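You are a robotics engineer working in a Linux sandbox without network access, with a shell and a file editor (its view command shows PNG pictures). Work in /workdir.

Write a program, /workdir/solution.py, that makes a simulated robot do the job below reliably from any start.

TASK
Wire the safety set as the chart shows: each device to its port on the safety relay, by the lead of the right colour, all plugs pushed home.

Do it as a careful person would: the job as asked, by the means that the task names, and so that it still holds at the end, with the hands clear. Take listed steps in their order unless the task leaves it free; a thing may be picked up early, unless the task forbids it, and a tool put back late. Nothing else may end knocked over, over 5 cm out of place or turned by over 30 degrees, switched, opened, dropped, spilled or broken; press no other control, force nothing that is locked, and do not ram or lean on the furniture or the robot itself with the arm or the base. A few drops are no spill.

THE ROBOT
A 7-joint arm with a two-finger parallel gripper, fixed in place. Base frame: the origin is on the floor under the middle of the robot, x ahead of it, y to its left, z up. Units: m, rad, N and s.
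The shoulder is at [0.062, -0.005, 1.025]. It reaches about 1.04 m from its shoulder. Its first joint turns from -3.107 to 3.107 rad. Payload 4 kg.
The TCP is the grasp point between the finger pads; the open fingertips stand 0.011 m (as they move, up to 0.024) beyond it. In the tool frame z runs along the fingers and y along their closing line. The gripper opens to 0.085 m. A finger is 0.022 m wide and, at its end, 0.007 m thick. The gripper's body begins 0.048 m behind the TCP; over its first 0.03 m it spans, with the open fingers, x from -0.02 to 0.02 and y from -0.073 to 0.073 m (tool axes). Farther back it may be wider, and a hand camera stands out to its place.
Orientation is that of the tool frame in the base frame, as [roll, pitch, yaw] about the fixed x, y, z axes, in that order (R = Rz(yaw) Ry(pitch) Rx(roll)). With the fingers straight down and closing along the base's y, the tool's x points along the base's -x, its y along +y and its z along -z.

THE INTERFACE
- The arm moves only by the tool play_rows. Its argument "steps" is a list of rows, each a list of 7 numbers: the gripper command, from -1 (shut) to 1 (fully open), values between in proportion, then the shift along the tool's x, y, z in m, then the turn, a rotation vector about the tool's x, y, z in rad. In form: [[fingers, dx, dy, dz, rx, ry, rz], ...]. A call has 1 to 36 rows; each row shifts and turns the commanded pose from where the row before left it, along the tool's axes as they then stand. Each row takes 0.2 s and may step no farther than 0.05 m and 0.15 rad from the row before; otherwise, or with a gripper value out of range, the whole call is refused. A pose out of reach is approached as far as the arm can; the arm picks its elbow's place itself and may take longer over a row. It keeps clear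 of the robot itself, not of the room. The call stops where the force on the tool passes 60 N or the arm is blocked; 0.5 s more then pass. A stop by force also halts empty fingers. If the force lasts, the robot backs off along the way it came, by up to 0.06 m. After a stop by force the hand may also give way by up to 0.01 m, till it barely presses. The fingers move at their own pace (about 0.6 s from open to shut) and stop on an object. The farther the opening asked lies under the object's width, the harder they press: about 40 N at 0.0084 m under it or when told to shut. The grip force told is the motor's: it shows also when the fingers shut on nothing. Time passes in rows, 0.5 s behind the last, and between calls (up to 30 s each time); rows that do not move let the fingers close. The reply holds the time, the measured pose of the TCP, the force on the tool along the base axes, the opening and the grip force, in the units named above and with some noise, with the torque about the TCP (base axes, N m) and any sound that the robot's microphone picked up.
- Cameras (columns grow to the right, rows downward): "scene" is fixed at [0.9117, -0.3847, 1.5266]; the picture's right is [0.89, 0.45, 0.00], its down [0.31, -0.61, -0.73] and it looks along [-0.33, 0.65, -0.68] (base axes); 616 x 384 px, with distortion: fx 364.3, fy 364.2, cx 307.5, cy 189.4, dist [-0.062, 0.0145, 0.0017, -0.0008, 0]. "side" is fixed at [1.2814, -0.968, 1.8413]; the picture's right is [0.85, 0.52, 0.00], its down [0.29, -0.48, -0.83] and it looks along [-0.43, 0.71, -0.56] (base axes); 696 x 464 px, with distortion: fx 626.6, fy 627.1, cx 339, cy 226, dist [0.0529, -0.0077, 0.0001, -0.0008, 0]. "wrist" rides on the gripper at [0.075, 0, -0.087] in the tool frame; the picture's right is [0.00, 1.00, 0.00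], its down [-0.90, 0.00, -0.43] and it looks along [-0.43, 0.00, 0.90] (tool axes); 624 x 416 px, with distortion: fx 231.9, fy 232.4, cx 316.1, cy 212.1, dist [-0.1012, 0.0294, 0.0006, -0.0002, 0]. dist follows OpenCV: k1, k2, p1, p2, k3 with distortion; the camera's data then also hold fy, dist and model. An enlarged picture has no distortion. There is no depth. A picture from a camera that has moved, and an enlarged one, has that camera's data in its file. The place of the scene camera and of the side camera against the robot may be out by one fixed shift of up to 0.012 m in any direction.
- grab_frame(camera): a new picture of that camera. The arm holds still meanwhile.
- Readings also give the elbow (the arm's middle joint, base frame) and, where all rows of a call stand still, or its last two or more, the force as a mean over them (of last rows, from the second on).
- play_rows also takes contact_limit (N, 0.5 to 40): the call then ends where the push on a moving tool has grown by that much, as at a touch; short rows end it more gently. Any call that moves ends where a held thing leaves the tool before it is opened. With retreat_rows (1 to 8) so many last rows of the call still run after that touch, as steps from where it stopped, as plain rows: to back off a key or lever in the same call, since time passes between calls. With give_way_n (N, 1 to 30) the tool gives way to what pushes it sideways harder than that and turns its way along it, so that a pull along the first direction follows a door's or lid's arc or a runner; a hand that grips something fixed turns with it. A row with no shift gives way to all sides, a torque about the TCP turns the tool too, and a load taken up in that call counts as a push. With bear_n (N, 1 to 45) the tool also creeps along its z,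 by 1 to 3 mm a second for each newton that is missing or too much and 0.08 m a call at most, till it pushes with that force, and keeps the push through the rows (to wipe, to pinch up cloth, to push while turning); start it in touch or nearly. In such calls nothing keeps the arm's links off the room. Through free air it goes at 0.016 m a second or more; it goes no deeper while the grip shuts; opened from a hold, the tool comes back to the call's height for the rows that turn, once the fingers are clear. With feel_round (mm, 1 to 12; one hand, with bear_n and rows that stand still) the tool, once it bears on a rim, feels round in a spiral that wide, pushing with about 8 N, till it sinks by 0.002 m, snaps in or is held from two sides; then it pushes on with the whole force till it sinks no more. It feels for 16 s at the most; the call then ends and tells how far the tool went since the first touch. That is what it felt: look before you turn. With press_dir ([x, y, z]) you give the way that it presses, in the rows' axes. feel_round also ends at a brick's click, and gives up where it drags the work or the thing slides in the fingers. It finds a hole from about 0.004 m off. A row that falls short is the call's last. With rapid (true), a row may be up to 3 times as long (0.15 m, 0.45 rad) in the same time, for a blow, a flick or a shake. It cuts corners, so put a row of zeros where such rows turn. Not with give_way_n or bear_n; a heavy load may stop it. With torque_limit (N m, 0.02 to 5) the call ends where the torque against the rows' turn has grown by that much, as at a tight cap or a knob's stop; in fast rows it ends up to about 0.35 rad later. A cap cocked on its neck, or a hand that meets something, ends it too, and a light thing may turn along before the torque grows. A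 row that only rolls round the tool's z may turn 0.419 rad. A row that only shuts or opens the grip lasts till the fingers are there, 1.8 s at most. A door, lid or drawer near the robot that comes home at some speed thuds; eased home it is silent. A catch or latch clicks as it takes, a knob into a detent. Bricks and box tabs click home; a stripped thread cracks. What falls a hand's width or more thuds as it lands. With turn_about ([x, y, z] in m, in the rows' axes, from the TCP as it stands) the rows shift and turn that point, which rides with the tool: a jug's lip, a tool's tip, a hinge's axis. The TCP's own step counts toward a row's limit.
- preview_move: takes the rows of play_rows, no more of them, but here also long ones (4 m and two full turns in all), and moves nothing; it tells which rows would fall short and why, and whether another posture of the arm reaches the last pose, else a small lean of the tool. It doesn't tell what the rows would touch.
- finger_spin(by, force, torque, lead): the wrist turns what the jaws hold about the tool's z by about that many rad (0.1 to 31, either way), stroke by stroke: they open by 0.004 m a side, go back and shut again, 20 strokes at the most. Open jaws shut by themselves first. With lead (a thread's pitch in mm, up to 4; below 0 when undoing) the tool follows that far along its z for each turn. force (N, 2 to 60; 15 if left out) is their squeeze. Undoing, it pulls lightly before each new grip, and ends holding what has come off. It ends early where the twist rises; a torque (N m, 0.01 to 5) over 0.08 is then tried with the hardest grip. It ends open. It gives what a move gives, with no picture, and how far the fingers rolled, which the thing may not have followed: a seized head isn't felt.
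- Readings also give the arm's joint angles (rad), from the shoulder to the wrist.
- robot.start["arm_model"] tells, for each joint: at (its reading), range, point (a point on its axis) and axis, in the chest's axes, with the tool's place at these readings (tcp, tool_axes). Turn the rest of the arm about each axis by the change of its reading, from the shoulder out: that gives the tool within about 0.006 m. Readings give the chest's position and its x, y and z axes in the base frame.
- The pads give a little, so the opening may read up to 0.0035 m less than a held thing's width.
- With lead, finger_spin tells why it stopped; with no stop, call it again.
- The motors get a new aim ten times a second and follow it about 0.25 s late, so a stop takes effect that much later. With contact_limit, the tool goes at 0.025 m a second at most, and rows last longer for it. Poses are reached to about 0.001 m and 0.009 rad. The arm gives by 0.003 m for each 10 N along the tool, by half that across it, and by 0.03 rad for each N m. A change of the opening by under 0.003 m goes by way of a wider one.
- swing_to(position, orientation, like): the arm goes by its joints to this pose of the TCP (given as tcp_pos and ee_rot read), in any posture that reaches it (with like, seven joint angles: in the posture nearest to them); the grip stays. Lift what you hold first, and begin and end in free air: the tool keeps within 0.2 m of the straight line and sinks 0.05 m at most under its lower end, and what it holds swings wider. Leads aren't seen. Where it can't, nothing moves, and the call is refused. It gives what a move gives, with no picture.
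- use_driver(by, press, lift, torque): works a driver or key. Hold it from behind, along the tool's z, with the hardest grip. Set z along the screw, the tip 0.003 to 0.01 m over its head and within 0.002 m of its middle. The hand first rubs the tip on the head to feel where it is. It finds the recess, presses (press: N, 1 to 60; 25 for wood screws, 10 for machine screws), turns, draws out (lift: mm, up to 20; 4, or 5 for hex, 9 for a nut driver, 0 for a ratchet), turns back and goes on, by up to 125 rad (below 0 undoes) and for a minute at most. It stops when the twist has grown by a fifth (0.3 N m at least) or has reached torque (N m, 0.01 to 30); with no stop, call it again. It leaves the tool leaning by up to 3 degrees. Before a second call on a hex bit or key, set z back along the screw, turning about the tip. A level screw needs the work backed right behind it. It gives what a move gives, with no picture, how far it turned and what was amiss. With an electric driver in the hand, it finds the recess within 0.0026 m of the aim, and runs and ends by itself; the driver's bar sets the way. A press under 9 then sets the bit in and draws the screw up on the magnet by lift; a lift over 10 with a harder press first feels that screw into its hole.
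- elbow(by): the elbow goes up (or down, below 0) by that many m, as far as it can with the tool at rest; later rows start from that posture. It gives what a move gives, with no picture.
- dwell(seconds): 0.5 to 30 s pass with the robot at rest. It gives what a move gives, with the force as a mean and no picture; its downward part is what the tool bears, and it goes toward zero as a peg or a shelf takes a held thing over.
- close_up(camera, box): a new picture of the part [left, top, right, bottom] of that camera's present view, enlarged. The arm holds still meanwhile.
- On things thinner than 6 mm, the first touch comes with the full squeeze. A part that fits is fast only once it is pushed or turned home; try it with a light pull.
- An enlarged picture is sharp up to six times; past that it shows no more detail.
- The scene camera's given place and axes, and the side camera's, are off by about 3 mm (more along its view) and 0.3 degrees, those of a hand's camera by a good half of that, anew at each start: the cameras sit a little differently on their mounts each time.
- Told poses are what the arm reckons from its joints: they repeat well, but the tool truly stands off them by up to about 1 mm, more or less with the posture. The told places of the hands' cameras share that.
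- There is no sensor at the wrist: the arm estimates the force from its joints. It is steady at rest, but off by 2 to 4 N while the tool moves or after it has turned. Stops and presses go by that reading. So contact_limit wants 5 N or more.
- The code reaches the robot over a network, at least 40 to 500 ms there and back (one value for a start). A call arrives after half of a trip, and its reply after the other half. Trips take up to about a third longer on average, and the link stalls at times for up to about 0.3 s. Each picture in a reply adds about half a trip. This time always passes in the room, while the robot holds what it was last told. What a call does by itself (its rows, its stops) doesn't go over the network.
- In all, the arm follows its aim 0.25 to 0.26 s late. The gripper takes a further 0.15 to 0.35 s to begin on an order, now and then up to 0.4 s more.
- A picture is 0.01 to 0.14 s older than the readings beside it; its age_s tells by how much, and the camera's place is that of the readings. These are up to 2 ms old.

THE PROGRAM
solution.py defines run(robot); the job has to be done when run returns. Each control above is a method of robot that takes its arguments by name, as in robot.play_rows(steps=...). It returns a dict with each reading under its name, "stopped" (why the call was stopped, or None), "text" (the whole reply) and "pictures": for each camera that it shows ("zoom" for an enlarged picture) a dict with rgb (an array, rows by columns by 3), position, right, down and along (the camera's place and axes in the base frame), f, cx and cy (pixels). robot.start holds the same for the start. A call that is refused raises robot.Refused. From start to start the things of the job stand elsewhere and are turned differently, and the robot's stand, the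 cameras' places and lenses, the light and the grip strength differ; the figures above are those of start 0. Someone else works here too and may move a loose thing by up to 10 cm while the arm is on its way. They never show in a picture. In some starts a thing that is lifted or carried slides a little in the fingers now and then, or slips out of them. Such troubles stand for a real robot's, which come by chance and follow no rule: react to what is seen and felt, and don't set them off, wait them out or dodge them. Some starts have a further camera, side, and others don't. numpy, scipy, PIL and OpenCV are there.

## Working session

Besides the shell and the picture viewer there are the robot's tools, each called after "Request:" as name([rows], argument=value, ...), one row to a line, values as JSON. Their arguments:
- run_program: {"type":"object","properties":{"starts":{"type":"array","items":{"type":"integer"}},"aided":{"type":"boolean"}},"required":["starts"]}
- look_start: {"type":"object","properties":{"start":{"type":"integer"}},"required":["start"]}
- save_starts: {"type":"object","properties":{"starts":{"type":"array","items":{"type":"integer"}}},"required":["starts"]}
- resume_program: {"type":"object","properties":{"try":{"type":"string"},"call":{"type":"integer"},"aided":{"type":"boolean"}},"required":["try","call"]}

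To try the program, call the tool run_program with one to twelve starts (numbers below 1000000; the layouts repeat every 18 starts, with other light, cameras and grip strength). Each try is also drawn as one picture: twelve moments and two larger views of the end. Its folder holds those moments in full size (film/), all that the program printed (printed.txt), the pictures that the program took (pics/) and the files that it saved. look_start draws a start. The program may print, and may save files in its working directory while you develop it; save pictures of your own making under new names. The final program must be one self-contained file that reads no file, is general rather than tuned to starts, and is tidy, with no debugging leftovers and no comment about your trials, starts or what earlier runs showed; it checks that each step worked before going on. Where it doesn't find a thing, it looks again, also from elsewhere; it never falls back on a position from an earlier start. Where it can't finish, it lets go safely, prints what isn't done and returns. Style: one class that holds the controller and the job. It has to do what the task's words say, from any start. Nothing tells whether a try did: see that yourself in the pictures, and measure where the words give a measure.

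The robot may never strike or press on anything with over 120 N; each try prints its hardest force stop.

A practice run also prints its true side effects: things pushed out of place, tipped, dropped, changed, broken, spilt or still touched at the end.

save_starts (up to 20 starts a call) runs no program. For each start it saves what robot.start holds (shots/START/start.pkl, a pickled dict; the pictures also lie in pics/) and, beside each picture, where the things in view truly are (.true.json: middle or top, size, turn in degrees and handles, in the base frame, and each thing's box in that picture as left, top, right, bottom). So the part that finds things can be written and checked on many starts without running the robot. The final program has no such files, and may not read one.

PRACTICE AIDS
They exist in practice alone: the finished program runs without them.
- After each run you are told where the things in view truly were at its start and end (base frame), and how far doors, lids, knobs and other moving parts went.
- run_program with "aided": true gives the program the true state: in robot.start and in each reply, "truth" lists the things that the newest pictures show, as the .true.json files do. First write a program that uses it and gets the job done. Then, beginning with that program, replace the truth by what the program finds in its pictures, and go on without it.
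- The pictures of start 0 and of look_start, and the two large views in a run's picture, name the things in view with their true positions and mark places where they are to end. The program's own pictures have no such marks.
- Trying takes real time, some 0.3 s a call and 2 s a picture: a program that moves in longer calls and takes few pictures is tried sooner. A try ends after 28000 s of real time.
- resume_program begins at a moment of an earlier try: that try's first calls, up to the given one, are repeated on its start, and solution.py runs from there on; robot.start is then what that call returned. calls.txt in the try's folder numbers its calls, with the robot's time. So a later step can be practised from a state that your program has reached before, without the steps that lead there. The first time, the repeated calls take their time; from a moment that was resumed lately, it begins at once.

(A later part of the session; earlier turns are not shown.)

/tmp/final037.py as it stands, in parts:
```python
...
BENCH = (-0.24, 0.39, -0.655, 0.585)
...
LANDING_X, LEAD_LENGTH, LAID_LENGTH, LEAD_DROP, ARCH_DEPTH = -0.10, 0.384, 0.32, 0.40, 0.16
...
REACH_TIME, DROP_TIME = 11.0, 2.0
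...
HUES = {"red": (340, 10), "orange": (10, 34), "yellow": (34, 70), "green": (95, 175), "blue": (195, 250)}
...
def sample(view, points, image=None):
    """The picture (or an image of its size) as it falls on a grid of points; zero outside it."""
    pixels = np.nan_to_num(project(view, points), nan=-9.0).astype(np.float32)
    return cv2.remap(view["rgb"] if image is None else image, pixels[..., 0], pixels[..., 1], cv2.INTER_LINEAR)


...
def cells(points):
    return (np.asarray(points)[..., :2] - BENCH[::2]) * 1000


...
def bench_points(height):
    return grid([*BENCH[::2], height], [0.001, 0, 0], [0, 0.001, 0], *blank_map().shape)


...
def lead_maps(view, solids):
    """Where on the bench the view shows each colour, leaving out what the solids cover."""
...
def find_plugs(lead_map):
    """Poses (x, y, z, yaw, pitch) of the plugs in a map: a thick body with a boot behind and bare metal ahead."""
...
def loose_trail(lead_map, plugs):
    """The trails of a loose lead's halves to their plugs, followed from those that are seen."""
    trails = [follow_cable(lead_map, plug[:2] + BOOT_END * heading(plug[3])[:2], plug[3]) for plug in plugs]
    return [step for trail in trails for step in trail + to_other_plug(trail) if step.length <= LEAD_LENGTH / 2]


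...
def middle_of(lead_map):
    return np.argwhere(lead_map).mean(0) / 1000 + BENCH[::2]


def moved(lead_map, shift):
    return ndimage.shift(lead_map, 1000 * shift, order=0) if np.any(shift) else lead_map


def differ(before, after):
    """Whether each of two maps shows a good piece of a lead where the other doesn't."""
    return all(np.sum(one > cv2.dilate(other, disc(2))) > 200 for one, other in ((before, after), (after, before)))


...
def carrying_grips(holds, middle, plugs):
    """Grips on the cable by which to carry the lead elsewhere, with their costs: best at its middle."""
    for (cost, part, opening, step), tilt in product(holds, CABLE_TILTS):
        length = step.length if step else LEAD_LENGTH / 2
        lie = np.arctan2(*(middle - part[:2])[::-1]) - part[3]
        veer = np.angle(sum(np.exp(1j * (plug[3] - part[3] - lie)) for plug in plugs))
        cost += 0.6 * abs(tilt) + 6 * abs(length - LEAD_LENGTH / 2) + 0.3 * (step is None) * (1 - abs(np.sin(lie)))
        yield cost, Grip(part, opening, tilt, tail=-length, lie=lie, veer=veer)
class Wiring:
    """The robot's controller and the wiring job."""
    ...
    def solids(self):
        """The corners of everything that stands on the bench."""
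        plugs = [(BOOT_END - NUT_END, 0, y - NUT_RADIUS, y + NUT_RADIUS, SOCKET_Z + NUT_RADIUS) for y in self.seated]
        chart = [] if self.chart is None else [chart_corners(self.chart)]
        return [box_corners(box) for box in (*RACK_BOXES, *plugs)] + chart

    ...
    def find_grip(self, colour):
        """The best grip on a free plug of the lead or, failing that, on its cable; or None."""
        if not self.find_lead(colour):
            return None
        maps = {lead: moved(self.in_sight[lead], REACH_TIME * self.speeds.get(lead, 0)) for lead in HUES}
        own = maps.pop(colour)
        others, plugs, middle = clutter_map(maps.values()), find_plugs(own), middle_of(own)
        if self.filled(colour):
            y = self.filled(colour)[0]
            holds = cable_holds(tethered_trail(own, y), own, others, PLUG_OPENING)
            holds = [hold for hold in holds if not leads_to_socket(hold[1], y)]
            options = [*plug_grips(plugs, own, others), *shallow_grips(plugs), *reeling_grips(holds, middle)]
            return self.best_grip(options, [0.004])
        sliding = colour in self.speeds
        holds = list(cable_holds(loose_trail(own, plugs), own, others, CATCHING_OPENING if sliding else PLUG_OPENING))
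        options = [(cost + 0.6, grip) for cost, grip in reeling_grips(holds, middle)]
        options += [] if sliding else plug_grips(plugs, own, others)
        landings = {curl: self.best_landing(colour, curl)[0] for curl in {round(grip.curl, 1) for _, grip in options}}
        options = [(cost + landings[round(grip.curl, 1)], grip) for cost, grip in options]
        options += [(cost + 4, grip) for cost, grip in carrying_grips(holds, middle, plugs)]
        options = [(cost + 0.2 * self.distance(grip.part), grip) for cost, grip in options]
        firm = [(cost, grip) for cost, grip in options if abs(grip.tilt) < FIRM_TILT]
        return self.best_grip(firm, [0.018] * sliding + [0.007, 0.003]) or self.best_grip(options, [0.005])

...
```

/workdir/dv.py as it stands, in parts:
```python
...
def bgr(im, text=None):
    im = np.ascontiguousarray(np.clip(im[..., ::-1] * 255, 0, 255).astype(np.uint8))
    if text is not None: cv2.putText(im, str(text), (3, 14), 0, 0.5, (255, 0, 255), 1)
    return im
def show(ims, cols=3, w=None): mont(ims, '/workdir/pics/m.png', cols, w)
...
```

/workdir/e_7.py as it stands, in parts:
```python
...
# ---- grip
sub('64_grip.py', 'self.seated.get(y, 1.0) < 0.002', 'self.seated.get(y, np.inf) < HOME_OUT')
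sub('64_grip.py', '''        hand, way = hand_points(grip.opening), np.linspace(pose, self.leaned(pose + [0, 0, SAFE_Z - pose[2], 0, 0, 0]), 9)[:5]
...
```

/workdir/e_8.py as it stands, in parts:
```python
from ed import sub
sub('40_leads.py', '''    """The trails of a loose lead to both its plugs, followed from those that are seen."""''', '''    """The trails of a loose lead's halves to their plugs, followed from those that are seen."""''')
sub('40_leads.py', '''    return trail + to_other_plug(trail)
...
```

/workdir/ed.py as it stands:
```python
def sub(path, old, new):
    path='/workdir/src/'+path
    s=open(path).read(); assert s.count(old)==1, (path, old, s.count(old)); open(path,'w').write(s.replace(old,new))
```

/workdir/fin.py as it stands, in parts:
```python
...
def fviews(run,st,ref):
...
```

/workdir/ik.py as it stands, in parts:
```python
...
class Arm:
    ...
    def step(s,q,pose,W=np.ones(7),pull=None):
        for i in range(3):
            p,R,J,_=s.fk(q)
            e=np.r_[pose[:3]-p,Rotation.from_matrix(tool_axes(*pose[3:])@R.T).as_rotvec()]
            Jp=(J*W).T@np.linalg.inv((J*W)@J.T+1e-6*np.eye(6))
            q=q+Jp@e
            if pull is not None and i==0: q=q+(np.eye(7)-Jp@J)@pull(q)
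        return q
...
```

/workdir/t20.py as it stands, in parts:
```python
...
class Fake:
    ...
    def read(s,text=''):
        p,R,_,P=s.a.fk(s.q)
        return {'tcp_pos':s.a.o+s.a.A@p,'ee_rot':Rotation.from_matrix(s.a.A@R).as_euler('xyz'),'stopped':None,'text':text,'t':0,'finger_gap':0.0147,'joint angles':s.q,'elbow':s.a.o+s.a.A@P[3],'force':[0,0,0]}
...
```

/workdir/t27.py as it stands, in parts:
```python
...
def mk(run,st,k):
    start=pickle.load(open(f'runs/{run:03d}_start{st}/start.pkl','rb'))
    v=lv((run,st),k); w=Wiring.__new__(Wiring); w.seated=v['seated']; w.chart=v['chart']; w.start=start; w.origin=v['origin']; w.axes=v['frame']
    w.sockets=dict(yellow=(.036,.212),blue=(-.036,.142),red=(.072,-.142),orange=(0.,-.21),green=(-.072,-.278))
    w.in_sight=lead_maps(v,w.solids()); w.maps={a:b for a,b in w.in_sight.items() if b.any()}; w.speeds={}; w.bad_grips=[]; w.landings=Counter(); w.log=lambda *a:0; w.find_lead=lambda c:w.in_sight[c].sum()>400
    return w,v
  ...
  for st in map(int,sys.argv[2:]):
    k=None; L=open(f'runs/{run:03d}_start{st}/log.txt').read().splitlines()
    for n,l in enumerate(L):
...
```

```bash
cd /workdir && cat > t40.py <<'E'
from fin import *
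ims=[]
for w,k,v,j in fviews(37,411,(36,375)):
    if k in (340,345,350,354,388,420,424,444,448):
        w.seated={y:0 for c in ('orange','red','blue')+(('green',) if k>410 else ()) for y in w.sockets[c]}
        w.in_sight=lead_maps(v,w.solids()); w.maps={a:b for a,b in w.in_sight.items() if b.any()}
        w.speeds={'yellow':{340:np.array([.011,.035])/1.7,345:np.array([-.009,.008])/1.7,350:np.array([-.005,.006])/1.7}[k]} if k<352 else {}
        own=w.in_sight['yellow']; P=find_plugs(own)
        g=w.find_grip('yellow'); print(k,[np.round(p[:4],2).tolist() for p in P],'trail',len(loose_trail(own,P)),'->',g and (np.round(g.part[:4],2),np.round(g[1:],3)))
E
python3 t40.py 2>&1 | grep -v -E "Warning|return np|ret = "; sed -n 372,420p runs/037_start411/calls.txt | awk '{printf "%s:%s:%s ", $1,$2,substr($4,1,4)}'; ls runs/037_start411/pics | awk -F_ '$1>=418 && $1<=470' | grep png | tr '\n' ' '
```

```text
340 [[-0.1, 0.39, 0.01, -1.26], [-0.13, 0.57, 0.01, 0.03]] trail 134 -> None
345 [[-0.16, 0.52, 0.01, -2.8]] trail 14 -> None
350 [[-0.2, 0.55, 0.01, 2.89]] trail 14 -> None
354 [[-0.21, 0.57, 0.01, 2.46]] trail 11 -> (array([-0.15,  0.57,  0.  ,  1.12]), array([ 0.028,  0.8  ,  0.   ,  0.   , -0.06 ,  0.   , -4.195, -0.75 ]))
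388 [[-0.21, 0.57, 0.01, 2.46]] trail 11 -> (array([-0.2 ,  0.57,  0.  ,  2.21]), array([ 0.022,  0.8  ,  0.   ,  0.   , -0.192,  0.   , -2.245,  2.498]))
420 [[-0.21, 0.57, 0.01, 2.46]] trail 11 -> (array([-0.19,  0.56,  0.  ,  2.25]), array([ 0.028,  0.8  ,  0.   ,  0.   , -0.192,  0.   , -2.047,  2.257]))
424 [[-0.21, 0.57, 0.01, 2.46]] trail 11 -> (array([-0.2 ,  0.56,  0.  ,  2.2 ]), array([ 0.022,  0.8  ,  0.   ,  0.   , -0.192,  0.   , -2.186,  2.442]))
444 [[-0.21, 0.38, 0.01, -0.28]] trail 1 -> (array([-0.21,  0.38,  0.01, -0.28]), array([ 0.028,  0.   ,  0.   ,  0.   ,  0.   , -0.015,  3.142,  0.   ]))
448 [[-0.21, 0.38, 0.01, -0.31]] trail 1 -> (array([-0.21,  0.38,  0.01, -0.31]), array([ 0.028,  0.   ,  0.   ,  0.   ,  0.   , -0.02 ,  3.142,  0.   ]))
372:693.2:play 373:693.3:grab 374:694.9:dwel 375:694.9:grab 376:702.3:play 377:704.4:elbo 378:706.6:play 379:706.6:clos 380:708.0:play 381:709.6:play 382:711.4:play 383:715.6:play 384:718.6:elbo 385:726.4:play 386:731.0:play 387:732.9:play 388:734.7:play 389:736.1:play 390:738.0:play 391:739.4:play 392:739.4:grab 393:740.9:dwel 394:741.0:grab 395:742.4:play 396:742.4:grab 397:743.8:dwel 398:743.9:grab 399:746.7:play 400:748.9:play 401:748.9:clos 402:750.5:play 403:752.1:play 404:754.0:play 405:758.2:play 406:762.8:play 407:770.6:play 408:773.1:play 409:774.5:play 410:774.6:clos 411:776.0:play 412:777.2:play 413:780.1:play 414:782.4:play 415:784.1:play 416:784.2:clos 417:786.1:play 418:787.5:play 419:787.5:grab 420:789.0:dwel 418_wrist.png 420_wrist.png 422_wrist.png 424_wrist.png 428_zoom.png 442_wrist.png 444_wrist.png 446_wrist.png 448_wrist.png 451_zoom.png 461_zoom.png 467_zoom.png 470_wrist.png 
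```

```bash
cd /workdir && python3 - <<'E'
from ed import sub
sub('40_leads.py', '''def differ(before, after):''', '''def foreseen(lead_map, speed):
    """Where a sliding lead will be when the fingers get there, but no farther than with its middle on the edge."""
    middle = middle_of(lead_map)
    return moved(lead_map, np.clip(middle + REACH_TIME * speed, BENCH[::2], BENCH[1::2]) - middle)


def differ(before, after):''')
sub('64_grip.py', '''        maps = {lead: moved(self.in_sight[lead], REACH_TIME * self.speeds.get(lead, 0)) for lead in HUES}
''', '''        maps = self.in_sight | {lead: foreseen(self.in_sight[lead], speed) for lead, speed in self.speeds.items()}
''')
sub('40_leads.py', '''        length = step.length if step else LEAD_LENGTH / 2
''', '''        guesses = [LEAD_LENGTH / 2, *(1.5 * np.linalg.norm(plug[:2] - part[:2]) for plug in plugs)]
        length = step.length if step else min(guesses)
''')
sub('40_leads.py', '''    return ndimage.shift(lead_map, 1000 * shift, order=0) if np.any(shift) else lead_map
''', '''    return ndimage.shift(lead_map, 1000 * shift, order=0)
''')
E
./build.sh; python3 t40.py; cat > t41.py <<'E'
# are the first carrying grips of the hard layouts unchanged?
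from t27 import *
import re, importlib.util
s=importlib.util.spec_from_file_location('A','/tmp/final037.py'); A=importlib.util.module_from_spec(s); s.loader.exec_module(A)
for d in sorted(glob.glob('runs/03[56]_start*')):
    run,st=int(d[5:8]),int(d.split('start')[1]); L=open(d+'/log.txt').read().splitlines()
    for n,l in enumerate(L):
        if l.startswith('watch'): k=int(l.split()[1]); sp={a:np.array([float(x) for x in b.split(',')]) for a,b in re.findall(r"'(\w+)': array\(\[([^\]]*)",l)}
        if l.startswith('pick'):
            nums=[float(x) for x in re.findall(r'-?\d+\.?\d*(?:e-?\d+)?',l)]; c=l.split()[2]
            if nums[9]<0 or (c in sp and run==36):
                w,v=mk(run,st,k); w.speeds=sp; u=A.Wiring.__new__(A.Wiring); u.__dict__.update(w.__dict__)
                a,b=u.find_grip(c),w.find_grip(c); f=lambda g:g and (np.round(g.part[:4],2).tolist(),round(float(g.tilt),1),round(float(g.tail),3))
                print(run,st,st%18,c,'sliding' if c in sp else '',f(a),'same' if f(a)==f(b) else f(b))
E
python3 t41.py
```

```text
340 [[-0.1, 0.39, 0.01, -1.26], [-0.13, 0.57, 0.01, 0.03]] trail 134 -> (array([-0.12,  0.52,  0.  ,  0.9 ]), array([ 0.038,  0.3  ,  0.   ,  0.   ,  0.125, -0.69 ,  3.142,  0.   ]))
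345 [[-0.16, 0.52, 0.01, -2.8]] trail 14 -> None
350 [[-0.2, 0.55, 0.01, 2.89]] trail 14 -> None
354 [[-0.21, 0.57, 0.01, 2.46]] trail 11 -> (array([-0.15,  0.57,  0.  ,  1.12]), array([ 0.028,  0.8  ,  0.   ,  0.   , -0.06 ,  0.   , -4.195, -0.75 ]))
388 [[-0.21, 0.57, 0.01, 2.46]] trail 11 -> (array([-0.16,  0.56,  0.  ,  0.98]), array([ 0.028,  0.7  ,  0.   ,  0.   , -0.055,  0.   ,  2.044, -0.57 ]))
420 [[-0.21, 0.57, 0.01, 2.46]] trail 11 -> (array([-0.16,  0.56,  0.  ,  1.02]), array([ 0.028,  0.7  ,  0.   ,  0.   , -0.055,  0.   ,  2.051, -0.613]))
424 [[-0.21, 0.57, 0.01, 2.46]] trail 11 -> (array([-0.16,  0.56,  0.  ,  1.03]), array([ 0.028,  0.7  ,  0.   ,  0.   , -0.055,  0.   ,  2.053, -0.621]))
444 [[-0.21, 0.38, 0.01, -0.28]] trail 1 -> (array([-0.21,  0.38,  0.01, -0.28]), array([ 0.028,  0.   ,  0.   ,  0.   ,  0.   , -0.015,  3.142,  0.   ]))
448 [[-0.21, 0.38, 0.01, -0.31]] trail 1 -> (array([-0.21,  0.38,  0.01, -0.31]), array([ 0.028,  0.   ,  0.   ,  0.   ,  0.   , -0.02 ,  3.142,  0.   ]))
35 270 0 red  ([0.04, 0.28, 0.0, 4.76], 0.1, -0.192) same
35 278 8 red  ([0.07, 0.27, 0.0, 4.67], 0.2, -0.192) ([0.07, 0.27, 0.0, 4.67], 0.2, -0.14)
35 278 8 blue  ([0.3, 0.44, 0.0, 0.83], 0.6, -0.192) same
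35 278 8 blue sliding ([0.34, 0.34, 0.0, 0.74], 0.6, -0.05) same
35 278 8 blue sliding ([0.27, 0.27, 0.0, 2.61], -0.4, -0.09) same
35 278 8 blue sliding ([0.31, 0.5, 0.0, 0.34], 0.7, -0.192) same
35 278 8 blue sliding ([0.36, 0.47, 0.0, 0.44], 0.8, -0.15) same
35 278 8 blue sliding ([0.23, 0.53, 0.0, 0.83], 0.6, -0.189) same
35 278 8 blue sliding ([0.3, 0.3, 0.0, 0.03], 0.4, -0.08) same
35 278 8 blue sliding ([0.26, 0.55, 0.0, 0.78], 0.7, -0.179) same
35 278 8 blue sliding ([0.3, 0.32, 0.0, 0.63], 0.4, -0.03) same
35 278 8 blue sliding ([0.18, 0.56, 0.0, 1.17], 0.5, -0.179) same
35 278 8 blue sliding ([0.3, 0.32, 0.0, 0.52], 0.4, -0.045) same
35 278 8 blue sliding ([0.31, 0.29, 0.0, 0.08], 0.4, -0.075) same
35 278 8 blue sliding ([0.18, 0.21, 0.0, 5.24], 0.0, -0.045) same
35 285 15 yellow  ([0.07, -0.37, 0.0, 5.39], 0.1, -0.192) same
35 288 0 red  ([0.04, 0.28, 0.0, 4.75], 0.1, -0.192) same
35 296 8 red  ([0.07, 0.28, 0.0, 4.65], 0.2, -0.192) ([0.07, 0.28, 0.0, 4.65], 0.2, -0.142)
35 303 15 yellow  ([0.07, -0.37, 0.0, 5.5], 0.1, -0.192) same
35 303 15 yellow  ([0.23, 0.51, 0.0, 1.09], 0.8, -0.025) same
35 306 0 red  ([0.04, 0.29, 0.0, 4.54], 0.1, -0.192) same
35 314 8 red  ([0.07, 0.27, 0.0, 4.69], 0.2, -0.192) ([0.07, 0.27, 0.0, 4.69], 0.2, -0.141)
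35 314 8 green sliding ([0.23, -0.55, 0.0, 5.2], 0.8, -0.192) same
35 321 15 yellow  ([0.07, -0.37, 0.0, 5.62], 0.1, -0.192) ([0.07, -0.37, 0.0, 5.62], 0.1, -0.191)
35 321 15 yellow sliding ([0.04, 0.29, 0.0, 4.55], 0.2, -0.192) same
35 332 8 red  ([0.07, 0.27, 0.0, 4.66], 0.2, -0.192) ([0.07, 0.27, 0.0, 4.66], 0.2, -0.14)
35 332 8 green  ([0.26, -0.47, 0.0, 5.42], 0.7, -0.169) same
36 339 15 yellow  ([0.07, -0.37, 0.0, 5.38], 0.1, -0.192) ([0.07, -0.37, 0.0, 5.38], 0.1, -0.191)
36 340 16 red sliding ([0.12, 0.36, 0.0, 0.57], 0.0, 0.149) same
36 342 0 red  ([0.04, 0.28, 0.0, 4.75], 0.1, -0.192) same
36 342 0 blue sliding ([0.08, 0.45, 0.0, 0.0], 0.1, 0.134) same
36 350 8 red  ([0.07, 0.27, 0.0, 4.67], 0.2, -0.192) ([0.07, 0.27, 0.0, 4.67], 0.2, -0.14)
36 357 15 yellow  ([0.07, -0.36, 0.0, 4.88], 0.1, -0.192) ([0.07, -0.36, 0.0, 4.88], 0.1, -0.188)
36 357 15 yellow sliding ([-0.08, 0.45, 0.0, 0.59], 0.0, 0.05) same
36 357 15 yellow sliding ([-0.03, 0.27, 0.0, 5.46], 0.0, -0.085) same
36 368 8 red  ([0.07, 0.28, 0.0, 4.6], 0.2, -0.192) ([0.07, 0.28, 0.0, 4.6], 0.2, -0.142)
36 368 8 red sliding ([-0.12, -0.1, 0.0, 5.46], 0.0, 0.045) same
36 375 15 yellow  ([0.07, -0.37, 0.0, 5.46], 0.1, -0.192) same
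36 375 15 yellow sliding ([-0.17, 0.41, 0.0, 1.67], 0.0, 0.044) same
36 386 8 green sliding ([0.13, -0.49, 0.0, -0.16], 0.4, 0.149) same
36 386 8 green sliding ([-0.22, 0.41, 0.0, 1.8], 0.0, 0.064) same
36 386 8 red  ([0.11, 0.28, 0.0, 4.76], 0.2, -0.192) ([0.08, 0.28, 0.0, 4.61], 0.1, -0.146)
36 386 8 red sliding ([-0.2, -0.49, 0.0, 0.24], 0.0, 0.045) same
36 404 8 red  ([0.07, 0.27, 0.0, 4.65], 0.2, -0.192) ([0.07, 0.27, 0.0, 4.65], 0.2, -0.141)
36 404 8 red sliding ([-0.18, -0.08, 0.0, 5.41], 0.0, 0.045) same
```

```bash
cd /workdir && cat > t42.py <<'E'
from t27 import *
import re
ims=[]
for run,st,c in ((36,350,'red'),(36,368,'red'),(36,404,'red'),(36,342,'red'),(36,375,'yellow'),(36,339,'yellow')):
    L=open(f'runs/{run:03d}_start{st}/log.txt').read().splitlines()
    for n,l in enumerate(L):
        if l.startswith('watch'): k=int(l.split()[1])
        if l.startswith('pick') and l.split()[2]==c:
            nums=[float(x) for x in re.findall(r'-?\d+\.?\d*(?:e-?\d+)?',l)]; part=np.array(nums[1:5])
            k2=int([x for x in L[n:] if x.startswith('watch')][0].split()[1]); break
    for kk,ctr in ((k,part[:2]+[0.04,-0.0]),(k2-1,None)):
        w,v=mk(run,st,kk); im=bgr(sample(v,bench_points(0.006))); px=lambda p:tuple(np.round(cells(p)[::-1]).astype(int).tolist())
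        if ctr is None: ctr=middle_of(w.in_sight[c])
        else: cv2.circle(im,px(part),6,(255,0,255),1)
        i=int(np.clip(cells(ctr)[0],160,470)); j=int(np.clip(cells(ctr)[1],170,1060)); im=np.ascontiguousarray(im[i-160:i+160,j-170:j+170][::-1,::-1])
        cv2.putText(im,f'{st}:{kk}',(3,20),0,.6,(255,0,255),2); ims.append(im)
show(ims,4,340)
E
python3 t42.py
```

```text
(no output)
```

View /workdir/pics/m.png

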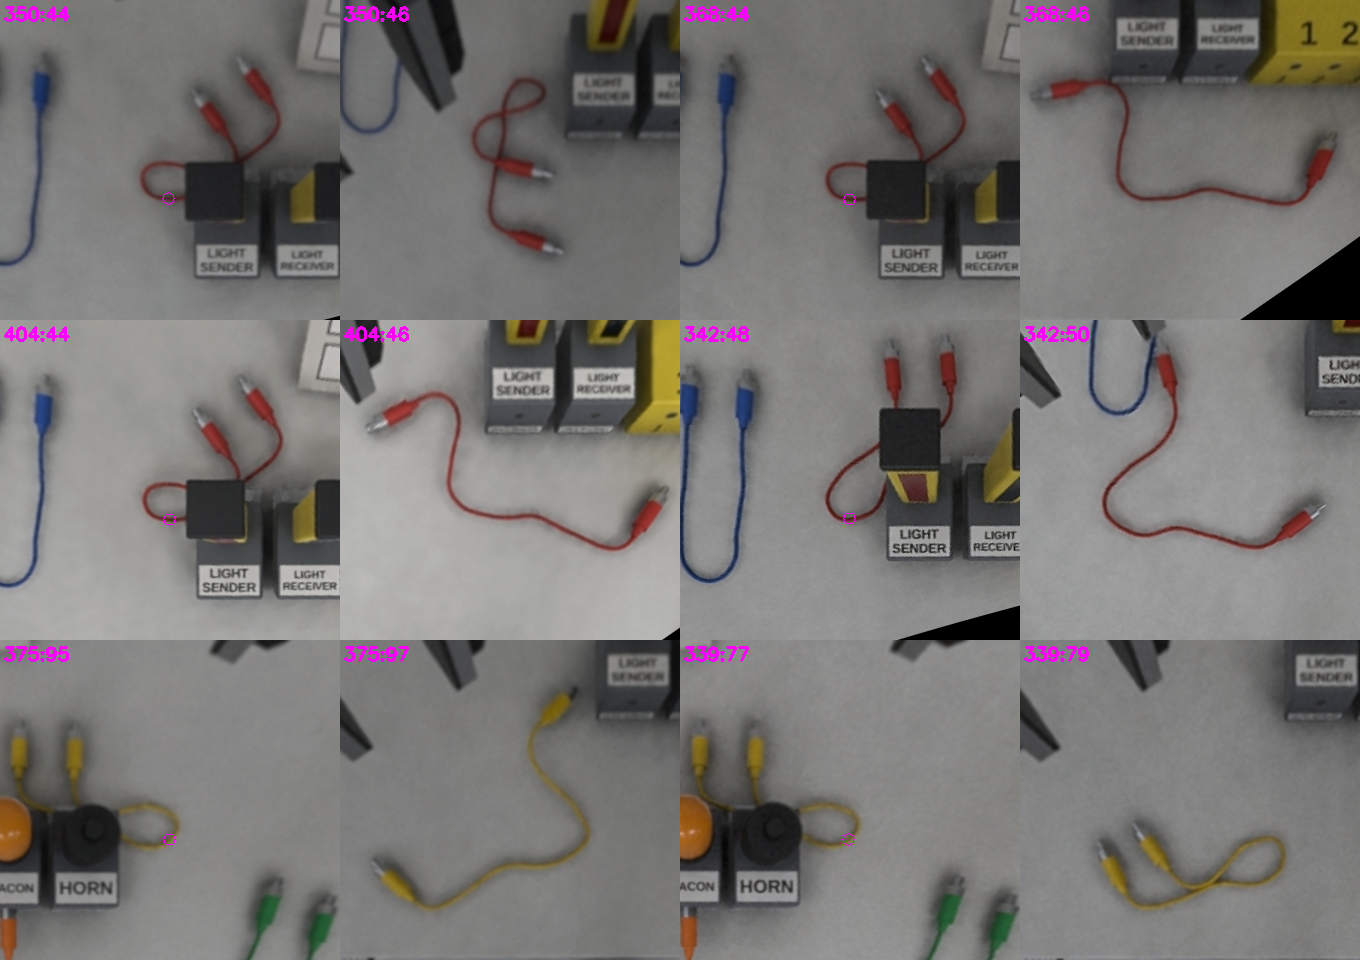

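```bash
cd /workdir && python3 - <<'E'
from ed import sub
sub('40_leads.py', '''*(1.5 * np.linalg.norm(plug[:2] - part[:2]) for plug in plugs)]''', '''*(2 * np.linalg.norm(plug[:2] - part[:2]) for plug in plugs)]''')
E
./build.sh; python3 t40.py | cut -c1-220 | sed -n '1p;6p'
```

```text
340 [[-0.1, 0.39, 0.01, -1.26], [-0.13, 0.57, 0.01, 0.03]] trail 134 -> (array([-0.12,  0.52,  0.  ,  0.9 ]), array([ 0.038,  0.3  ,  0.   ,  0.   ,  0.125, -0.69 ,  3.142,  0.   ]))
420 [[-0.21, 0.57, 0.01, 2.46]] trail 11 -> (array([-0.16,  0.56,  0.  ,  1.02]), array([ 0.028,  0.7  ,  0.   ,  0.   , -0.055,  0.   ,  2.051, -0.613]))
```

Request:
run_program(starts=[429,447,465,483,422,440,458,476,432,417,420,421])

```text
start 429: the program ran to its end; ended at 844 s after 405 calls; force stops 0; side effects: none; picture: runs/038_start429/film.png
truly, at the start (base frame, m): yellow lead middle [0.769, 0.214, 0.745]; yellow plug middle [0.755, 0.321, 0.748], turned -47.0 degrees; yellow plug middle [0.793, 0.281, 0.748], turned -47.0 degrees; blue lead middle [0.146, 0.703, 0.743]; blue plug middle [0.251, 0.746, 0.748], turned -82.0 degrees; blue plug middle [0.259, 0.691, 0.748], turned -82.0 degrees; red lead middle [0.279, 0.628, 0.743]; red plug middle [0.352, 0.713, 0.748], turned -55.0 degrees; red plug middle [0.384, 0.668, 0.748], turned -55.0 degrees; orange lead middle [0.467, 0.245, 0.743]; orange plug middle [0.313, 0.366, 0.748], turned -133.0 degrees; orange plug middle [0.623, 0.127, 0.748], turned 58.0 degrees; green lead middle [0.735, -0.039, 0.743]; green plug middle [0.821, 0.035, 0.748], turned -64.0 degrees; green plug middle [0.846, -0.015, 0.748], turned -64.0 degrees
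truly, at the end (base frame, m): yellow lead middle [0.336, 0.359, 0.764]; yellow plug middle [0.324, 0.501, 0.778], turned -45.0 degrees; yellow plug middle [0.448, 0.376, 0.778], turned -45.0 degrees; blue lead middle [0.368, 0.317, 0.759]; blue plug middle [0.373, 0.451, 0.778], turned -45.0 degrees; blue plug middle [0.499, 0.325, 0.778], turned -45.0 degrees; red lead middle [0.433, 0.262, 0.758]; red plug middle [0.423, 0.401, 0.778], turned -45.0 degrees; red plug middle [0.574, 0.25, 0.778], turned -45.0 degrees; orange lead middle [0.483, 0.212, 0.757]; orange plug middle [0.622, 0.202, 0.778], turned 135.0 degrees; orange plug middle [0.474, 0.351, 0.778], turned 135.0 degrees; green lead middle [0.529, 0.162, 0.759]; green plug middle [0.525, 0.3, 0.778], turned -45.0 degrees; green plug middle [0.67, 0.154, 0.778], turned -45.0 degrees
All leads are wired and pushed home.

start 447: the program ran to its end; ended at 1533 s after 937 calls; force stops 0; side effects: ss yellow lead a on the floor; ss yellow lead b on the floor; picture: runs/038_start447/film.png
truly, at the start (base frame, m): yellow lead middle [0.769, 0.214, 0.745]; yellow plug middle [0.755, 0.321, 0.748], turned -47.0 degrees; yellow plug middle [0.793, 0.281, 0.748], turned -47.0 degrees; blue lead middle [0.146, 0.703, 0.743]; blue plug middle [0.251, 0.746, 0.748], turned -82.0 degrees; blue plug middle [0.259, 0.691, 0.748], turned -82.0 degrees; red lead middle [0.279, 0.628, 0.743]; red plug middle [0.352, 0.713, 0.748], turned -55.0 degrees; red plug middle [0.384, 0.668, 0.748], turned -55.0 degrees; orange lead middle [0.467, 0.245, 0.743]; orange plug middle [0.313, 0.366, 0.748], turned -133.0 degrees; orange plug middle [0.623, 0.127, 0.748], turned 58.0 degrees;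 green lead middle [0.735, -0.039, 0.743]; green plug middle [0.821, 0.035, 0.748], turned -64.0 degrees; green plug middle [0.846, -0.015, 0.748], turned -64.0 degrees
truly, at the end (base frame, m): yellow lead middle [-0.055, 0.779, 0.004]; yellow plug middle [-0.12, 0.716, 0.008], turned 73.0 degrees; yellow plug middle [-0.134, 0.737, 0.008], turned 96.0 degrees; blue lead middle [0.368, 0.317, 0.759]; blue plug middle [0.373, 0.451, 0.778], turned -45.0 degrees; blue plug middle [0.499, 0.325, 0.778], turned -45.0 degrees; red lead middle [0.434, 0.261, 0.758]; red plug middle [0.423, 0.402, 0.777], turned -45.0 degrees; red plug middle [0.574, 0.25, 0.778], turned -45.0 degrees; orange lead middle [0.484, 0.212, 0.756]; orange plug middle [0.622, 0.202, 0.778], turned 135.0 degrees; orange plug middle [0.474, 0.351, 0.778], turned 135.0 degrees; green lead middle [0.529, 0.162, 0.758]; green plug middle [0.525, 0.3, 0.778], turned -45.0 degrees; green plug middle [0.67, 0.154, 0.777], turned -45.0 degrees; wiring chart middle [0.734, 0.594, 0.873], turned -39.0 degrees
Not wired: yellow

start 465: the program ran to its end; ended at 1399 s after 619 calls; force stops 0; side effects: none; picture: runs/038_start465/film.png
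truly, at the start (base frame, m): yellow lead middle [0.769, 0.214, 0.745]; yellow plug middle [0.755, 0.321, 0.748], turned -47.0 degrees; yellow plug middle [0.793, 0.281, 0.748], turned -47.0 degrees; blue lead middle [0.146, 0.703, 0.743]; blue plug middle [0.251, 0.746, 0.748], turned -82.0 degrees; blue plug middle [0.259, 0.691, 0.748], turned -82.0 degrees; red lead middle [0.279, 0.628, 0.743]; red plug middle [0.352, 0.713, 0.748], turned -55.0 degrees; red plug middle [0.384, 0.668, 0.748], turned -55.0 degrees; orange lead middle [0.467, 0.245, 0.743]; orange plug middle [0.313, 0.366, 0.748], turned -133.0 degrees; orange plug middle [0.623, 0.127, 0.748], turned 58.0 degrees; green lead middle [0.735, -0.039, 0.743]; green plug middle [0.821, 0.035, 0.748], turned -64.0 degrees; green plug middle [0.846, -0.015, 0.748], turned -64.0 degrees
truly, at the end (base frame, m): yellow lead middle [0.342, 0.36, 0.763]; yellow plug middle [0.324, 0.501, 0.778], turned -45.0 degrees; yellow plug middle [0.448, 0.376, 0.778], turned -45.0 degrees; blue lead middle [0.406, 0.371, 0.769]; blue plug middle [0.499, 0.325, 0.778], turned -44.0 degrees; blue plug middle [0.373, 0.451, 0.778], turned -45.0 degrees; red lead middle [0.434, 0.262, 0.757]; red plug middle [0.423, 0.401, 0.778], turned -44.0 degrees; red plug middle [0.574, 0.25, 0.778], turned -45.0 degrees; orange lead middle [0.478, 0.222, 0.754]; orange plug middle [0.622, 0.203, 0.778], turned 131.0 degrees; orange plug middle [0.473, 0.351, 0.777], turned 136.0 degrees; green lead middle [0.53, 0.161, 0.759]; green plug middle [0.525, 0.3, 0.778], turned -45.0 degrees; green plug middle [0.67, 0.154, 0.778], turned -45.0 degrees
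All leads are wired and pushed home.

start 483: the program ran to its end; ended at 828 s after 427 calls; force stops 0; side effects: none; picture: runs/038_start483/film.png
truly, at the start (base frame, m): yellow lead middle [0.769, 0.214, 0.745]; yellow plug middle [0.755, 0.321, 0.748], turned -47.0 degrees; yellow plug middle [0.793, 0.281, 0.748], turned -47.0 degrees; blue lead middle [0.146, 0.703, 0.743]; blue plug middle [0.251, 0.746, 0.748], turned -82.0 degrees; blue plug middle [0.259, 0.691, 0.748], turned -82.0 degrees; red lead middle [0.279, 0.628, 0.743]; red plug middle [0.352, 0.713, 0.748], turned -55.0 degrees; red plug middle [0.384, 0.668, 0.748], turned -55.0 degrees; orange lead middle [0.467, 0.245, 0.743]; orange plug middle [0.313, 0.366, 0.748], turned -133.0 degrees; orange plug middle [0.623, 0.127, 0.748], turned 58.0 degrees; green lead middle [0.735, -0.039, 0.743]; green plug middle [0.821, 0.035, 0.748], turned -64.0 degrees; green plug middle [0.846, -0.015, 0.748], turned -64.0 degrees
truly, at the end (base frame, m): yellow lead middle [0.321, 0.391, 0.768]; yellow plug middle [0.324, 0.501, 0.778], turned -45.0 degrees; yellow plug middle [0.448, 0.376, 0.778], turned -45.0 degrees; blue lead middle [0.367, 0.318, 0.758]; blue plug middle [0.373, 0.451, 0.778], turned -45.0 degrees; blue plug middle [0.499, 0.325, 0.778], turned -45.0 degrees; red lead middle [0.444, 0.256, 0.759]; red plug middle [0.423, 0.402, 0.778], turned -45.0 degrees; red plug middle [0.574, 0.25, 0.778], turned -45.0 degrees; orange lead middle [0.477, 0.225, 0.757]; orange plug middle [0.622, 0.202, 0.778], turned 134.0 degrees; orange plug middle [0.474, 0.351, 0.778], turned 135.0 degrees; green lead middle [0.53, 0.162, 0.759]; green plug middle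 [0.525, 0.3, 0.778], turned -45.0 degrees; green plug middle [0.67, 0.154, 0.778], turned -45.0 degrees
All leads are wired and pushed home.

start 422: the program ran to its end; ended at 1022 s after 471 calls; force stops 0; side effects: none; picture: runs/038_start422/film.png
truly, at the start (base frame, m): yellow lead middle [0.801, 0.065, 0.743]; yellow plug middle [0.795, 0.178, 0.748], turned -12.0 degrees; yellow plug middle [0.85, 0.167, 0.748], turned -12.0 degrees; blue lead middle [0.199, 0.694, 0.743]; blue plug middle [0.265, 0.786, 0.748], turned -50.0 degrees; blue plug middle [0.301, 0.743, 0.748], turned -50.0 degrees; red lead middle [0.363, 0.568, 0.747]; red plug middle [0.399, 0.605, 0.748], turned -8.0 degrees; red plug middle [0.454, 0.597, 0.748], turned -8.0 degrees; orange lead middle [0.398, 0.266, 0.743]; orange plug middle [0.258, 0.403, 0.748], turned -139.0 degrees; orange plug middle [0.54, 0.131, 0.748], turned 51.0 degrees; green lead middle [0.805, -0.013, 0.745]; green plug middle [0.875, 0.076, 0.748], turned -53.0 degrees; green plug middle [0.91, 0.032, 0.748], turned -52.0 degrees
truly, at the end (base frame, m): yellow lead middle [0.288, 0.33, 0.76]; yellow plug middle [0.288, 0.465, 0.778], turned -45.0 degrees; yellow plug middle [0.413, 0.341, 0.779], turned -43.0 degrees; blue lead middle [0.332, 0.282, 0.759]; blue plug middle [0.338, 0.416, 0.778], turned -45.0 degrees; blue plug middle [0.464, 0.29, 0.778], turned -45.0 degrees; red lead middle [0.425, 0.257, 0.774]; red plug middle [0.388, 0.366, 0.778], turned 135.0 degrees; red plug middle [0.539, 0.215, 0.778], turned -45.0 degrees; orange lead middle [0.45, 0.176, 0.757]; orange plug middle [0.438, 0.315, 0.778], turned -44.0 degrees; orange plug middle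 [0.587, 0.167, 0.778], turned 135.0 degrees; green lead middle [0.495, 0.127, 0.759]; green plug middle [0.489, 0.264, 0.778], turned -45.0 degrees; green plug middle [0.635, 0.119, 0.778], turned -45.0 degrees; wiring chart middle [0.697, 0.471, 0.873], turned -52.0 degrees
All leads are wired and pushed home.

start 440: the program ran to its end; ended at 884 s after 437 calls; force stops 0; side effects: none; picture: runs/038_start440/film.png
truly, at the start (base frame, m): yellow lead middle [0.801, 0.065, 0.743]; yellow plug middle [0.795, 0.178, 0.748], turned -12.0 degrees; yellow plug middle [0.849, 0.167, 0.748], turned -12.0 degrees; blue lead middle [0.199, 0.694, 0.743]; blue plug middle [0.265, 0.786, 0.748], turned -50.0 degrees; blue plug middle [0.301, 0.743, 0.748], turned -50.0 degrees; red lead middle [0.363, 0.568, 0.747]; red plug middle [0.399, 0.605, 0.748], turned -8.0 degrees; red plug middle [0.454, 0.597, 0.748], turned -8.0 degrees; orange lead middle [0.398, 0.266, 0.743]; orange plug middle [0.258, 0.403, 0.748], turned -139.0 degrees; orange plug middle [0.54, 0.131, 0.748], turned 51.0 degrees; green lead middle [0.805, -0.013, 0.745]; green plug middle [0.875, 0.076, 0.748], turned -53.0 degrees; green plug middle [0.91, 0.032, 0.748], turned -52.0 degrees
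truly, at the end (base frame, m): yellow lead middle [0.284, 0.33, 0.767]; yellow plug middle [0.413, 0.341, 0.778], turned 135.0 degrees; yellow plug middle [0.288, 0.465, 0.778], turned 135.0 degrees; blue lead middle [0.331, 0.283, 0.758]; blue plug middle [0.338, 0.416, 0.778], turned -45.0 degrees; blue plug middle [0.464, 0.29, 0.778], turned -45.0 degrees; red lead middle [0.395, 0.239, 0.76]; red plug middle [0.387, 0.366, 0.778], turned -45.0 degrees; red plug middle [0.539, 0.215, 0.778], turned -45.0 degrees; orange lead middle [0.449, 0.177, 0.756]; orange plug middle [0.438, 0.315, 0.778], turned 135.0 degrees; orange plug middle [0.587, 0.167, 0.778], turned -45.0 degrees; green lead middle [0.494, 0.127, 0.759]; green plug middle [0.489, 0.265, 0.778], turned -45.0 degrees; green plug middle [0.635, 0.119, 0.778], turned -45.0 degrees; wiring chart middle [0.697, 0.471, 0.873], turned -52.0 degrees
All leads are wired and pushed home.

start 458: the program ran to its end; ended at 1024 s after 497 calls; force stops 0; side effects: none; picture: runs/038_start458/film.png
truly, at the start (base frame, m): yellow lead middle [0.801, 0.065, 0.743]; yellow plug middle [0.795, 0.178, 0.748], turned -12.0 degrees; yellow plug middle [0.849, 0.167, 0.748], turned -12.0 degrees; blue lead middle [0.199, 0.694, 0.743]; blue plug middle [0.265, 0.786, 0.748], turned -50.0 degrees; blue plug middle [0.301, 0.743, 0.748], turned -50.0 degrees; red lead middle [0.363, 0.568, 0.747]; red plug middle [0.399, 0.605, 0.748], turned -8.0 degrees; red plug middle [0.454, 0.597, 0.748], turned -8.0 degrees; orange lead middle [0.398, 0.266, 0.743]; orange plug middle [0.258, 0.403, 0.748], turned -139.0 degrees; orange plug middle [0.54, 0.131, 0.748], turned 51.0 degrees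; green lead middle [0.805, -0.013, 0.745]; green plug middle [0.875, 0.076, 0.748], turned -53.0 degrees; green plug middle [0.91, 0.032, 0.748], turned -52.0 degrees; wiring chart middle [0.697, 0.471, 0.873], turned -52.0 degrees
truly, at the end (base frame, m): yellow lead middle [0.28, 0.332, 0.761]; yellow plug middle [0.288, 0.465, 0.778], turned -45.0 degrees; yellow plug middle [0.413, 0.341, 0.778], turned -45.0 degrees; blue lead middle [0.332, 0.282, 0.758]; blue plug middle [0.338, 0.416, 0.778], turned -45.0 degrees; blue plug middle [0.464, 0.29, 0.778], turned -45.0 degrees; red lead middle [0.396, 0.238, 0.758]; red plug middle [0.388, 0.366, 0.778], turned -44.0 degrees; red plug middle [0.539, 0.215, 0.778], turned -45.0 degrees; orange lead middle [0.457, 0.172, 0.762]; orange plug middle [0.587, 0.167, 0.778], turned 136.0 degrees; orange plug middle [0.438, 0.315, 0.778], turned 135.0 degrees; green lead middle [0.496, 0.124, 0.759]; green plug middle [0.489, 0.264, 0.778], turned -45.0 degrees; green plug middle [0.635, 0.119, 0.778], turned -45.0 degrees; wiring chart middle [0.697, 0.471, 0.873], turned -52.0 degrees
All leads are wired and pushed home.

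start 476: the program ran to its end; ended at 815 s after 411 calls; force stops 0; side effects: none; picture: runs/038_start476/film.png
truly, at the start (base frame, m): yellow lead middle [0.801, 0.065, 0.743]; yellow plug middle [0.795, 0.178, 0.748], turned -12.0 degrees; yellow plug middle [0.849, 0.167, 0.748], turned -12.0 degrees; blue lead middle [0.199, 0.694, 0.743]; blue plug middle [0.265, 0.786, 0.748], turned -50.0 degrees; blue plug middle [0.301, 0.743, 0.748], turned -50.0 degrees; red lead middle [0.363, 0.568, 0.747]; red plug middle [0.399, 0.605, 0.748], turned -8.0 degrees; red plug middle [0.454, 0.597, 0.748], turned -8.0 degrees; orange lead middle [0.398, 0.266, 0.743]; orange plug middle [0.258, 0.403, 0.748], turned -139.0 degrees; orange plug middle [0.54, 0.131, 0.748], turned 51.0 degrees; green lead middle [0.805, -0.013, 0.745]; green plug middle [0.875, 0.076, 0.748], turned -53.0 degrees; green plug middle [0.91, 0.032, 0.748], turned -52.0 degrees
truly, at the end (base frame, m): yellow lead middle [0.285, 0.329, 0.761]; yellow plug middle [0.288, 0.465, 0.778], turned -45.0 degrees; yellow plug middle [0.413, 0.341, 0.778], turned -45.0 degrees; blue lead middle [0.331, 0.283, 0.758]; blue plug middle [0.338, 0.416, 0.778], turned -45.0 degrees; blue plug middle [0.464, 0.29, 0.778], turned -45.0 degrees; red lead middle [0.394, 0.239, 0.759]; red plug middle [0.387, 0.366, 0.778], turned -45.0 degrees; red plug middle [0.539, 0.215, 0.778], turned -45.0 degrees; orange lead middle [0.45, 0.176, 0.756]; orange plug middle [0.438, 0.315, 0.778], turned -45.0 degrees; orange plug middle [0.587, 0.167, 0.778], turned 135.0 degrees; green lead middle [0.494, 0.127, 0.759]; green plug middle [0.489, 0.265, 0.778], turned -45.0 degrees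; green plug middle [0.635, 0.119, 0.778], turned -45.0 degrees; wiring chart middle [0.697, 0.471, 0.873], turned -52.0 degrees
All leads are wired and pushed home.

start 432: the program ran to its end; ended at 858 s after 449 calls; force stops 0; side effects: none; picture: runs/038_start432/film.png
truly, at the start (base frame, m): yellow lead middle [0.587, 0.078, 0.743]; yellow plug middle [0.689, 0.126, 0.748], turned -79.0 degrees; yellow plug middle [0.7, 0.072, 0.748], turned -79.0 degrees; blue lead middle [0.224, 0.701, 0.743]; blue plug middle [0.29, 0.793, 0.748], turned -50.0 degrees; blue plug middle [0.326, 0.75, 0.748], turned -50.0 degrees; red lead middle [0.379, 0.609, 0.744]; red plug middle [0.45, 0.668, 0.748], turned -39.0 degrees; red plug middle [0.493, 0.632, 0.748], turned -39.0 degrees; orange lead middle [0.4, 0.344, 0.743]; orange plug middle [0.245, 0.464, 0.748], turned -133.0 degrees; orange plug middle [0.556, 0.226, 0.748], turned 58.0 degrees; green lead middle [0.851, -0.004, 0.743]; green plug middle [0.858, 0.109, 0.748], turned -18.0 degrees; green plug middle [0.91, 0.092, 0.748], turned -18.0 degrees
truly, at the end (base frame, m): yellow lead middle [0.318, 0.367, 0.76]; yellow plug middle [0.324, 0.501, 0.778], turned -45.0 degrees; yellow plug middle [0.448, 0.376, 0.778], turned -45.0 degrees; blue lead middle [0.367, 0.318, 0.758]; blue plug middle [0.373, 0.451, 0.778], turned -45.0 degrees; blue plug middle [0.499, 0.325, 0.778], turned -45.0 degrees; red lead middle [0.43, 0.272, 0.758]; red plug middle [0.423, 0.402, 0.778], turned -45.0 degrees; red plug middle [0.574, 0.25, 0.778], turned -45.0 degrees; orange lead middle [0.484, 0.212, 0.756]; orange plug middle [0.622, 0.202, 0.778], turned 135.0 degrees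; orange plug middle [0.474, 0.351, 0.778], turned 135.0 degrees; green lead middle [0.531, 0.161, 0.759]; green plug middle [0.525, 0.3, 0.778], turned -44.0 degrees; green plug middle [0.67, 0.154, 0.778], turned -45.0 degrees; wiring chart middle [0.789, 0.442, 0.873], turned -36.0 degrees
All leads are wired and pushed home.

start 417: the program ran to its end; ended at 820 s after 429 calls; force stops 0; side effects: none; picture: runs/038_start417/film.png
truly, at the start (base frame, m): yellow lead middle [0.613, 0.039, 0.743]; yellow plug middle [0.667, 0.138, 0.748], turned -43.0 degrees; yellow plug middle [0.708, 0.1, 0.748], turned -43.0 degrees; blue lead middle [0.11, 0.664, 0.743]; blue plug middle [0.137, 0.773, 0.748], turned -28.0 degrees; blue plug middle [0.186, 0.747, 0.748], turned -28.0 degrees; red lead middle [0.288, 0.655, 0.743]; red plug middle [0.328, 0.761, 0.748], turned -35.0 degrees; red plug middle [0.373, 0.729, 0.748], turned -35.0 degrees; orange lead middle [0.444, 0.32, 0.743]; orange plug middle [0.302, 0.455, 0.748], turned -139.0 degrees; orange plug middle [0.587, 0.186, 0.748], turned 52.0 degrees; green lead middle [0.889, 0.049, 0.743]; green plug middle [0.885, 0.162, 0.748], turned -12.0 degrees; green plug middle [0.939, 0.151, 0.748], turned -12.0 degrees
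truly, at the end (base frame, m): yellow lead middle [0.282, 0.402, 0.76]; yellow plug middle [0.288, 0.536, 0.778], turned -45.0 degrees; yellow plug middle [0.413, 0.412, 0.778], turned -45.0 degrees; blue lead middle [0.331, 0.354, 0.759]; blue plug middle [0.338, 0.487, 0.778], turned -45.0 degrees; blue plug middle [0.464, 0.361, 0.778], turned -45.0 degrees; red lead middle [0.398, 0.297, 0.758]; red plug middle [0.387, 0.437, 0.778], turned -45.0 degrees; red plug middle [0.539, 0.286, 0.778], turned -45.0 degrees; orange lead middle [0.448, 0.247, 0.756]; orange plug middle [0.587, 0.238, 0.778], turned 134.0 degrees; orange plug middle [0.438, 0.386, 0.778], turned 135.0 degrees; green lead middle [0.493, 0.198, 0.759]; green plug middle [0.489, 0.335, 0.778], turned -45.0 degrees; green plug middle [0.635, 0.19, 0.778], turned -45.0 degrees; wiring chart middle [0.715, 0.536, 0.873], turned -36.0 degrees
All leads are wired and pushed home.

start 420: the program ran to its end; ended at 848 s after 373 calls; force stops 0; side effects: none; picture: runs/038_start420/film.png
truly, at the start (base frame, m): yellow lead middle [0.757, 0.251, 0.743]; yellow plug middle [0.845, 0.322, 0.748], turned -66.0 degrees; yellow plug middle [0.868, 0.271, 0.748], turned -66.0 degrees; blue lead middle [0.078, 0.667, 0.743]; blue plug middle [0.122, 0.771, 0.748], turned -37.0 degrees; blue plug middle [0.166, 0.738, 0.748], turned -37.0 degrees; red lead middle [0.166, 0.534, 0.743]; red plug middle [0.154, 0.647, 0.748], turned -9.0 degrees; red plug middle [0.209, 0.638, 0.748], turned -9.0 degrees; orange lead middle [0.38, 0.381, 0.743]; orange plug middle [0.225, 0.501, 0.748], turned -133.0 degrees; orange plug middle [0.536, 0.262, 0.748], turned 58.0 degrees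; green lead middle [0.649, 0.061, 0.743]; green plug middle [0.749, 0.114, 0.748], turned -76.0 degrees; green plug middle [0.762, 0.06, 0.748], turned -76.0 degrees
truly, at the end (base frame, m): yellow lead middle [0.282, 0.473, 0.761]; yellow plug middle [0.288, 0.607, 0.778], turned -45.0 degrees; yellow plug middle [0.413, 0.482, 0.778], turned -45.0 degrees; blue lead middle [0.332, 0.424, 0.758]; blue plug middle [0.338, 0.557, 0.778], turned -45.0 degrees; blue plug middle [0.464, 0.431, 0.778], turned -45.0 degrees; red lead middle [0.399, 0.367, 0.757]; red plug middle [0.387, 0.508, 0.778], turned -45.0 degrees; red plug middle [0.539, 0.357, 0.778], turned -45.0 degrees; orange lead middle [0.449, 0.318, 0.757]; orange plug middle [0.438, 0.457, 0.778], turned 134.0 degrees; orange plug middle [0.587, 0.308, 0.778], turned -45.0 degrees; green lead middle [0.494, 0.268, 0.759]; green plug middle [0.489, 0.406, 0.778], turned -45.0 degrees; green plug middle [0.635, 0.26, 0.778], turned -45.0 degrees; wiring chart middle [0.709, 0.606, 0.873], turned -35.0 degrees
All leads are wired and pushed home.

start 421: the program ran to its end; ended at 914 s after 396 calls; force stops 0; side effects: none; picture: runs/038_start421/film.png
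truly, at the start (base frame, m): yellow lead middle [0.809, 0.097, 0.743]; yellow plug middle [0.865, 0.195, 0.748], turned -44.0 degrees; yellow plug middle [0.905, 0.156, 0.748], turned -44.0 degrees; blue lead middle [0.311, 0.653, 0.743]; blue plug middle [0.389, 0.736, 0.748], turned -57.0 degrees; blue plug middle [0.419, 0.689, 0.748], turned -57.0 degrees; red lead middle [0.236, 0.518, 0.743]; red plug middle [0.278, 0.623, 0.748], turned -37.0 degrees; red plug middle [0.323, 0.589, 0.748], turned -37.0 degrees; orange lead middle [0.399, 0.312, 0.743]; orange plug middle [0.226, 0.404, 0.748], turned -123.0 degrees; orange plug middle [0.573, 0.223, 0.748], turned 68.0 degrees; green lead middle [0.813, -0.101, 0.743]; green plug middle [0.809, 0.012, 0.748], turned -12.0 degrees; green plug middle [0.863, 0.0, 0.748], turned -12.0 degrees
truly, at the end (base frame, m): yellow lead middle [0.316, 0.368, 0.761]; yellow plug middle [0.324, 0.501, 0.778], turned -45.0 degrees; yellow plug middle [0.448, 0.376, 0.778], turned -46.0 degrees; blue lead middle [0.367, 0.318, 0.757]; blue plug middle [0.373, 0.451, 0.778], turned -45.0 degrees; blue plug middle [0.499, 0.325, 0.778], turned -45.0 degrees; red lead middle [0.483, 0.294, 0.765]; red plug middle [0.574, 0.25, 0.778], turned -45.0 degrees; red plug middle [0.423, 0.402, 0.778], turned -45.0 degrees; orange lead middle [0.486, 0.211, 0.756]; orange plug middle [0.474, 0.351, 0.778], turned 134.0 degrees; orange plug middle [0.622, 0.202, 0.778], turned -45.0 degrees; green lead middle [0.53, 0.162, 0.759]; green plug middle [0.525, 0.3, 0.778], turned -45.0 degrees; green plug middle [0.67, 0.154, 0.778], turned -45.0 degrees; wiring chart middle [0.776, 0.54, 0.873], turned -51.0 degrees
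All leads are wired and pushed home.
```

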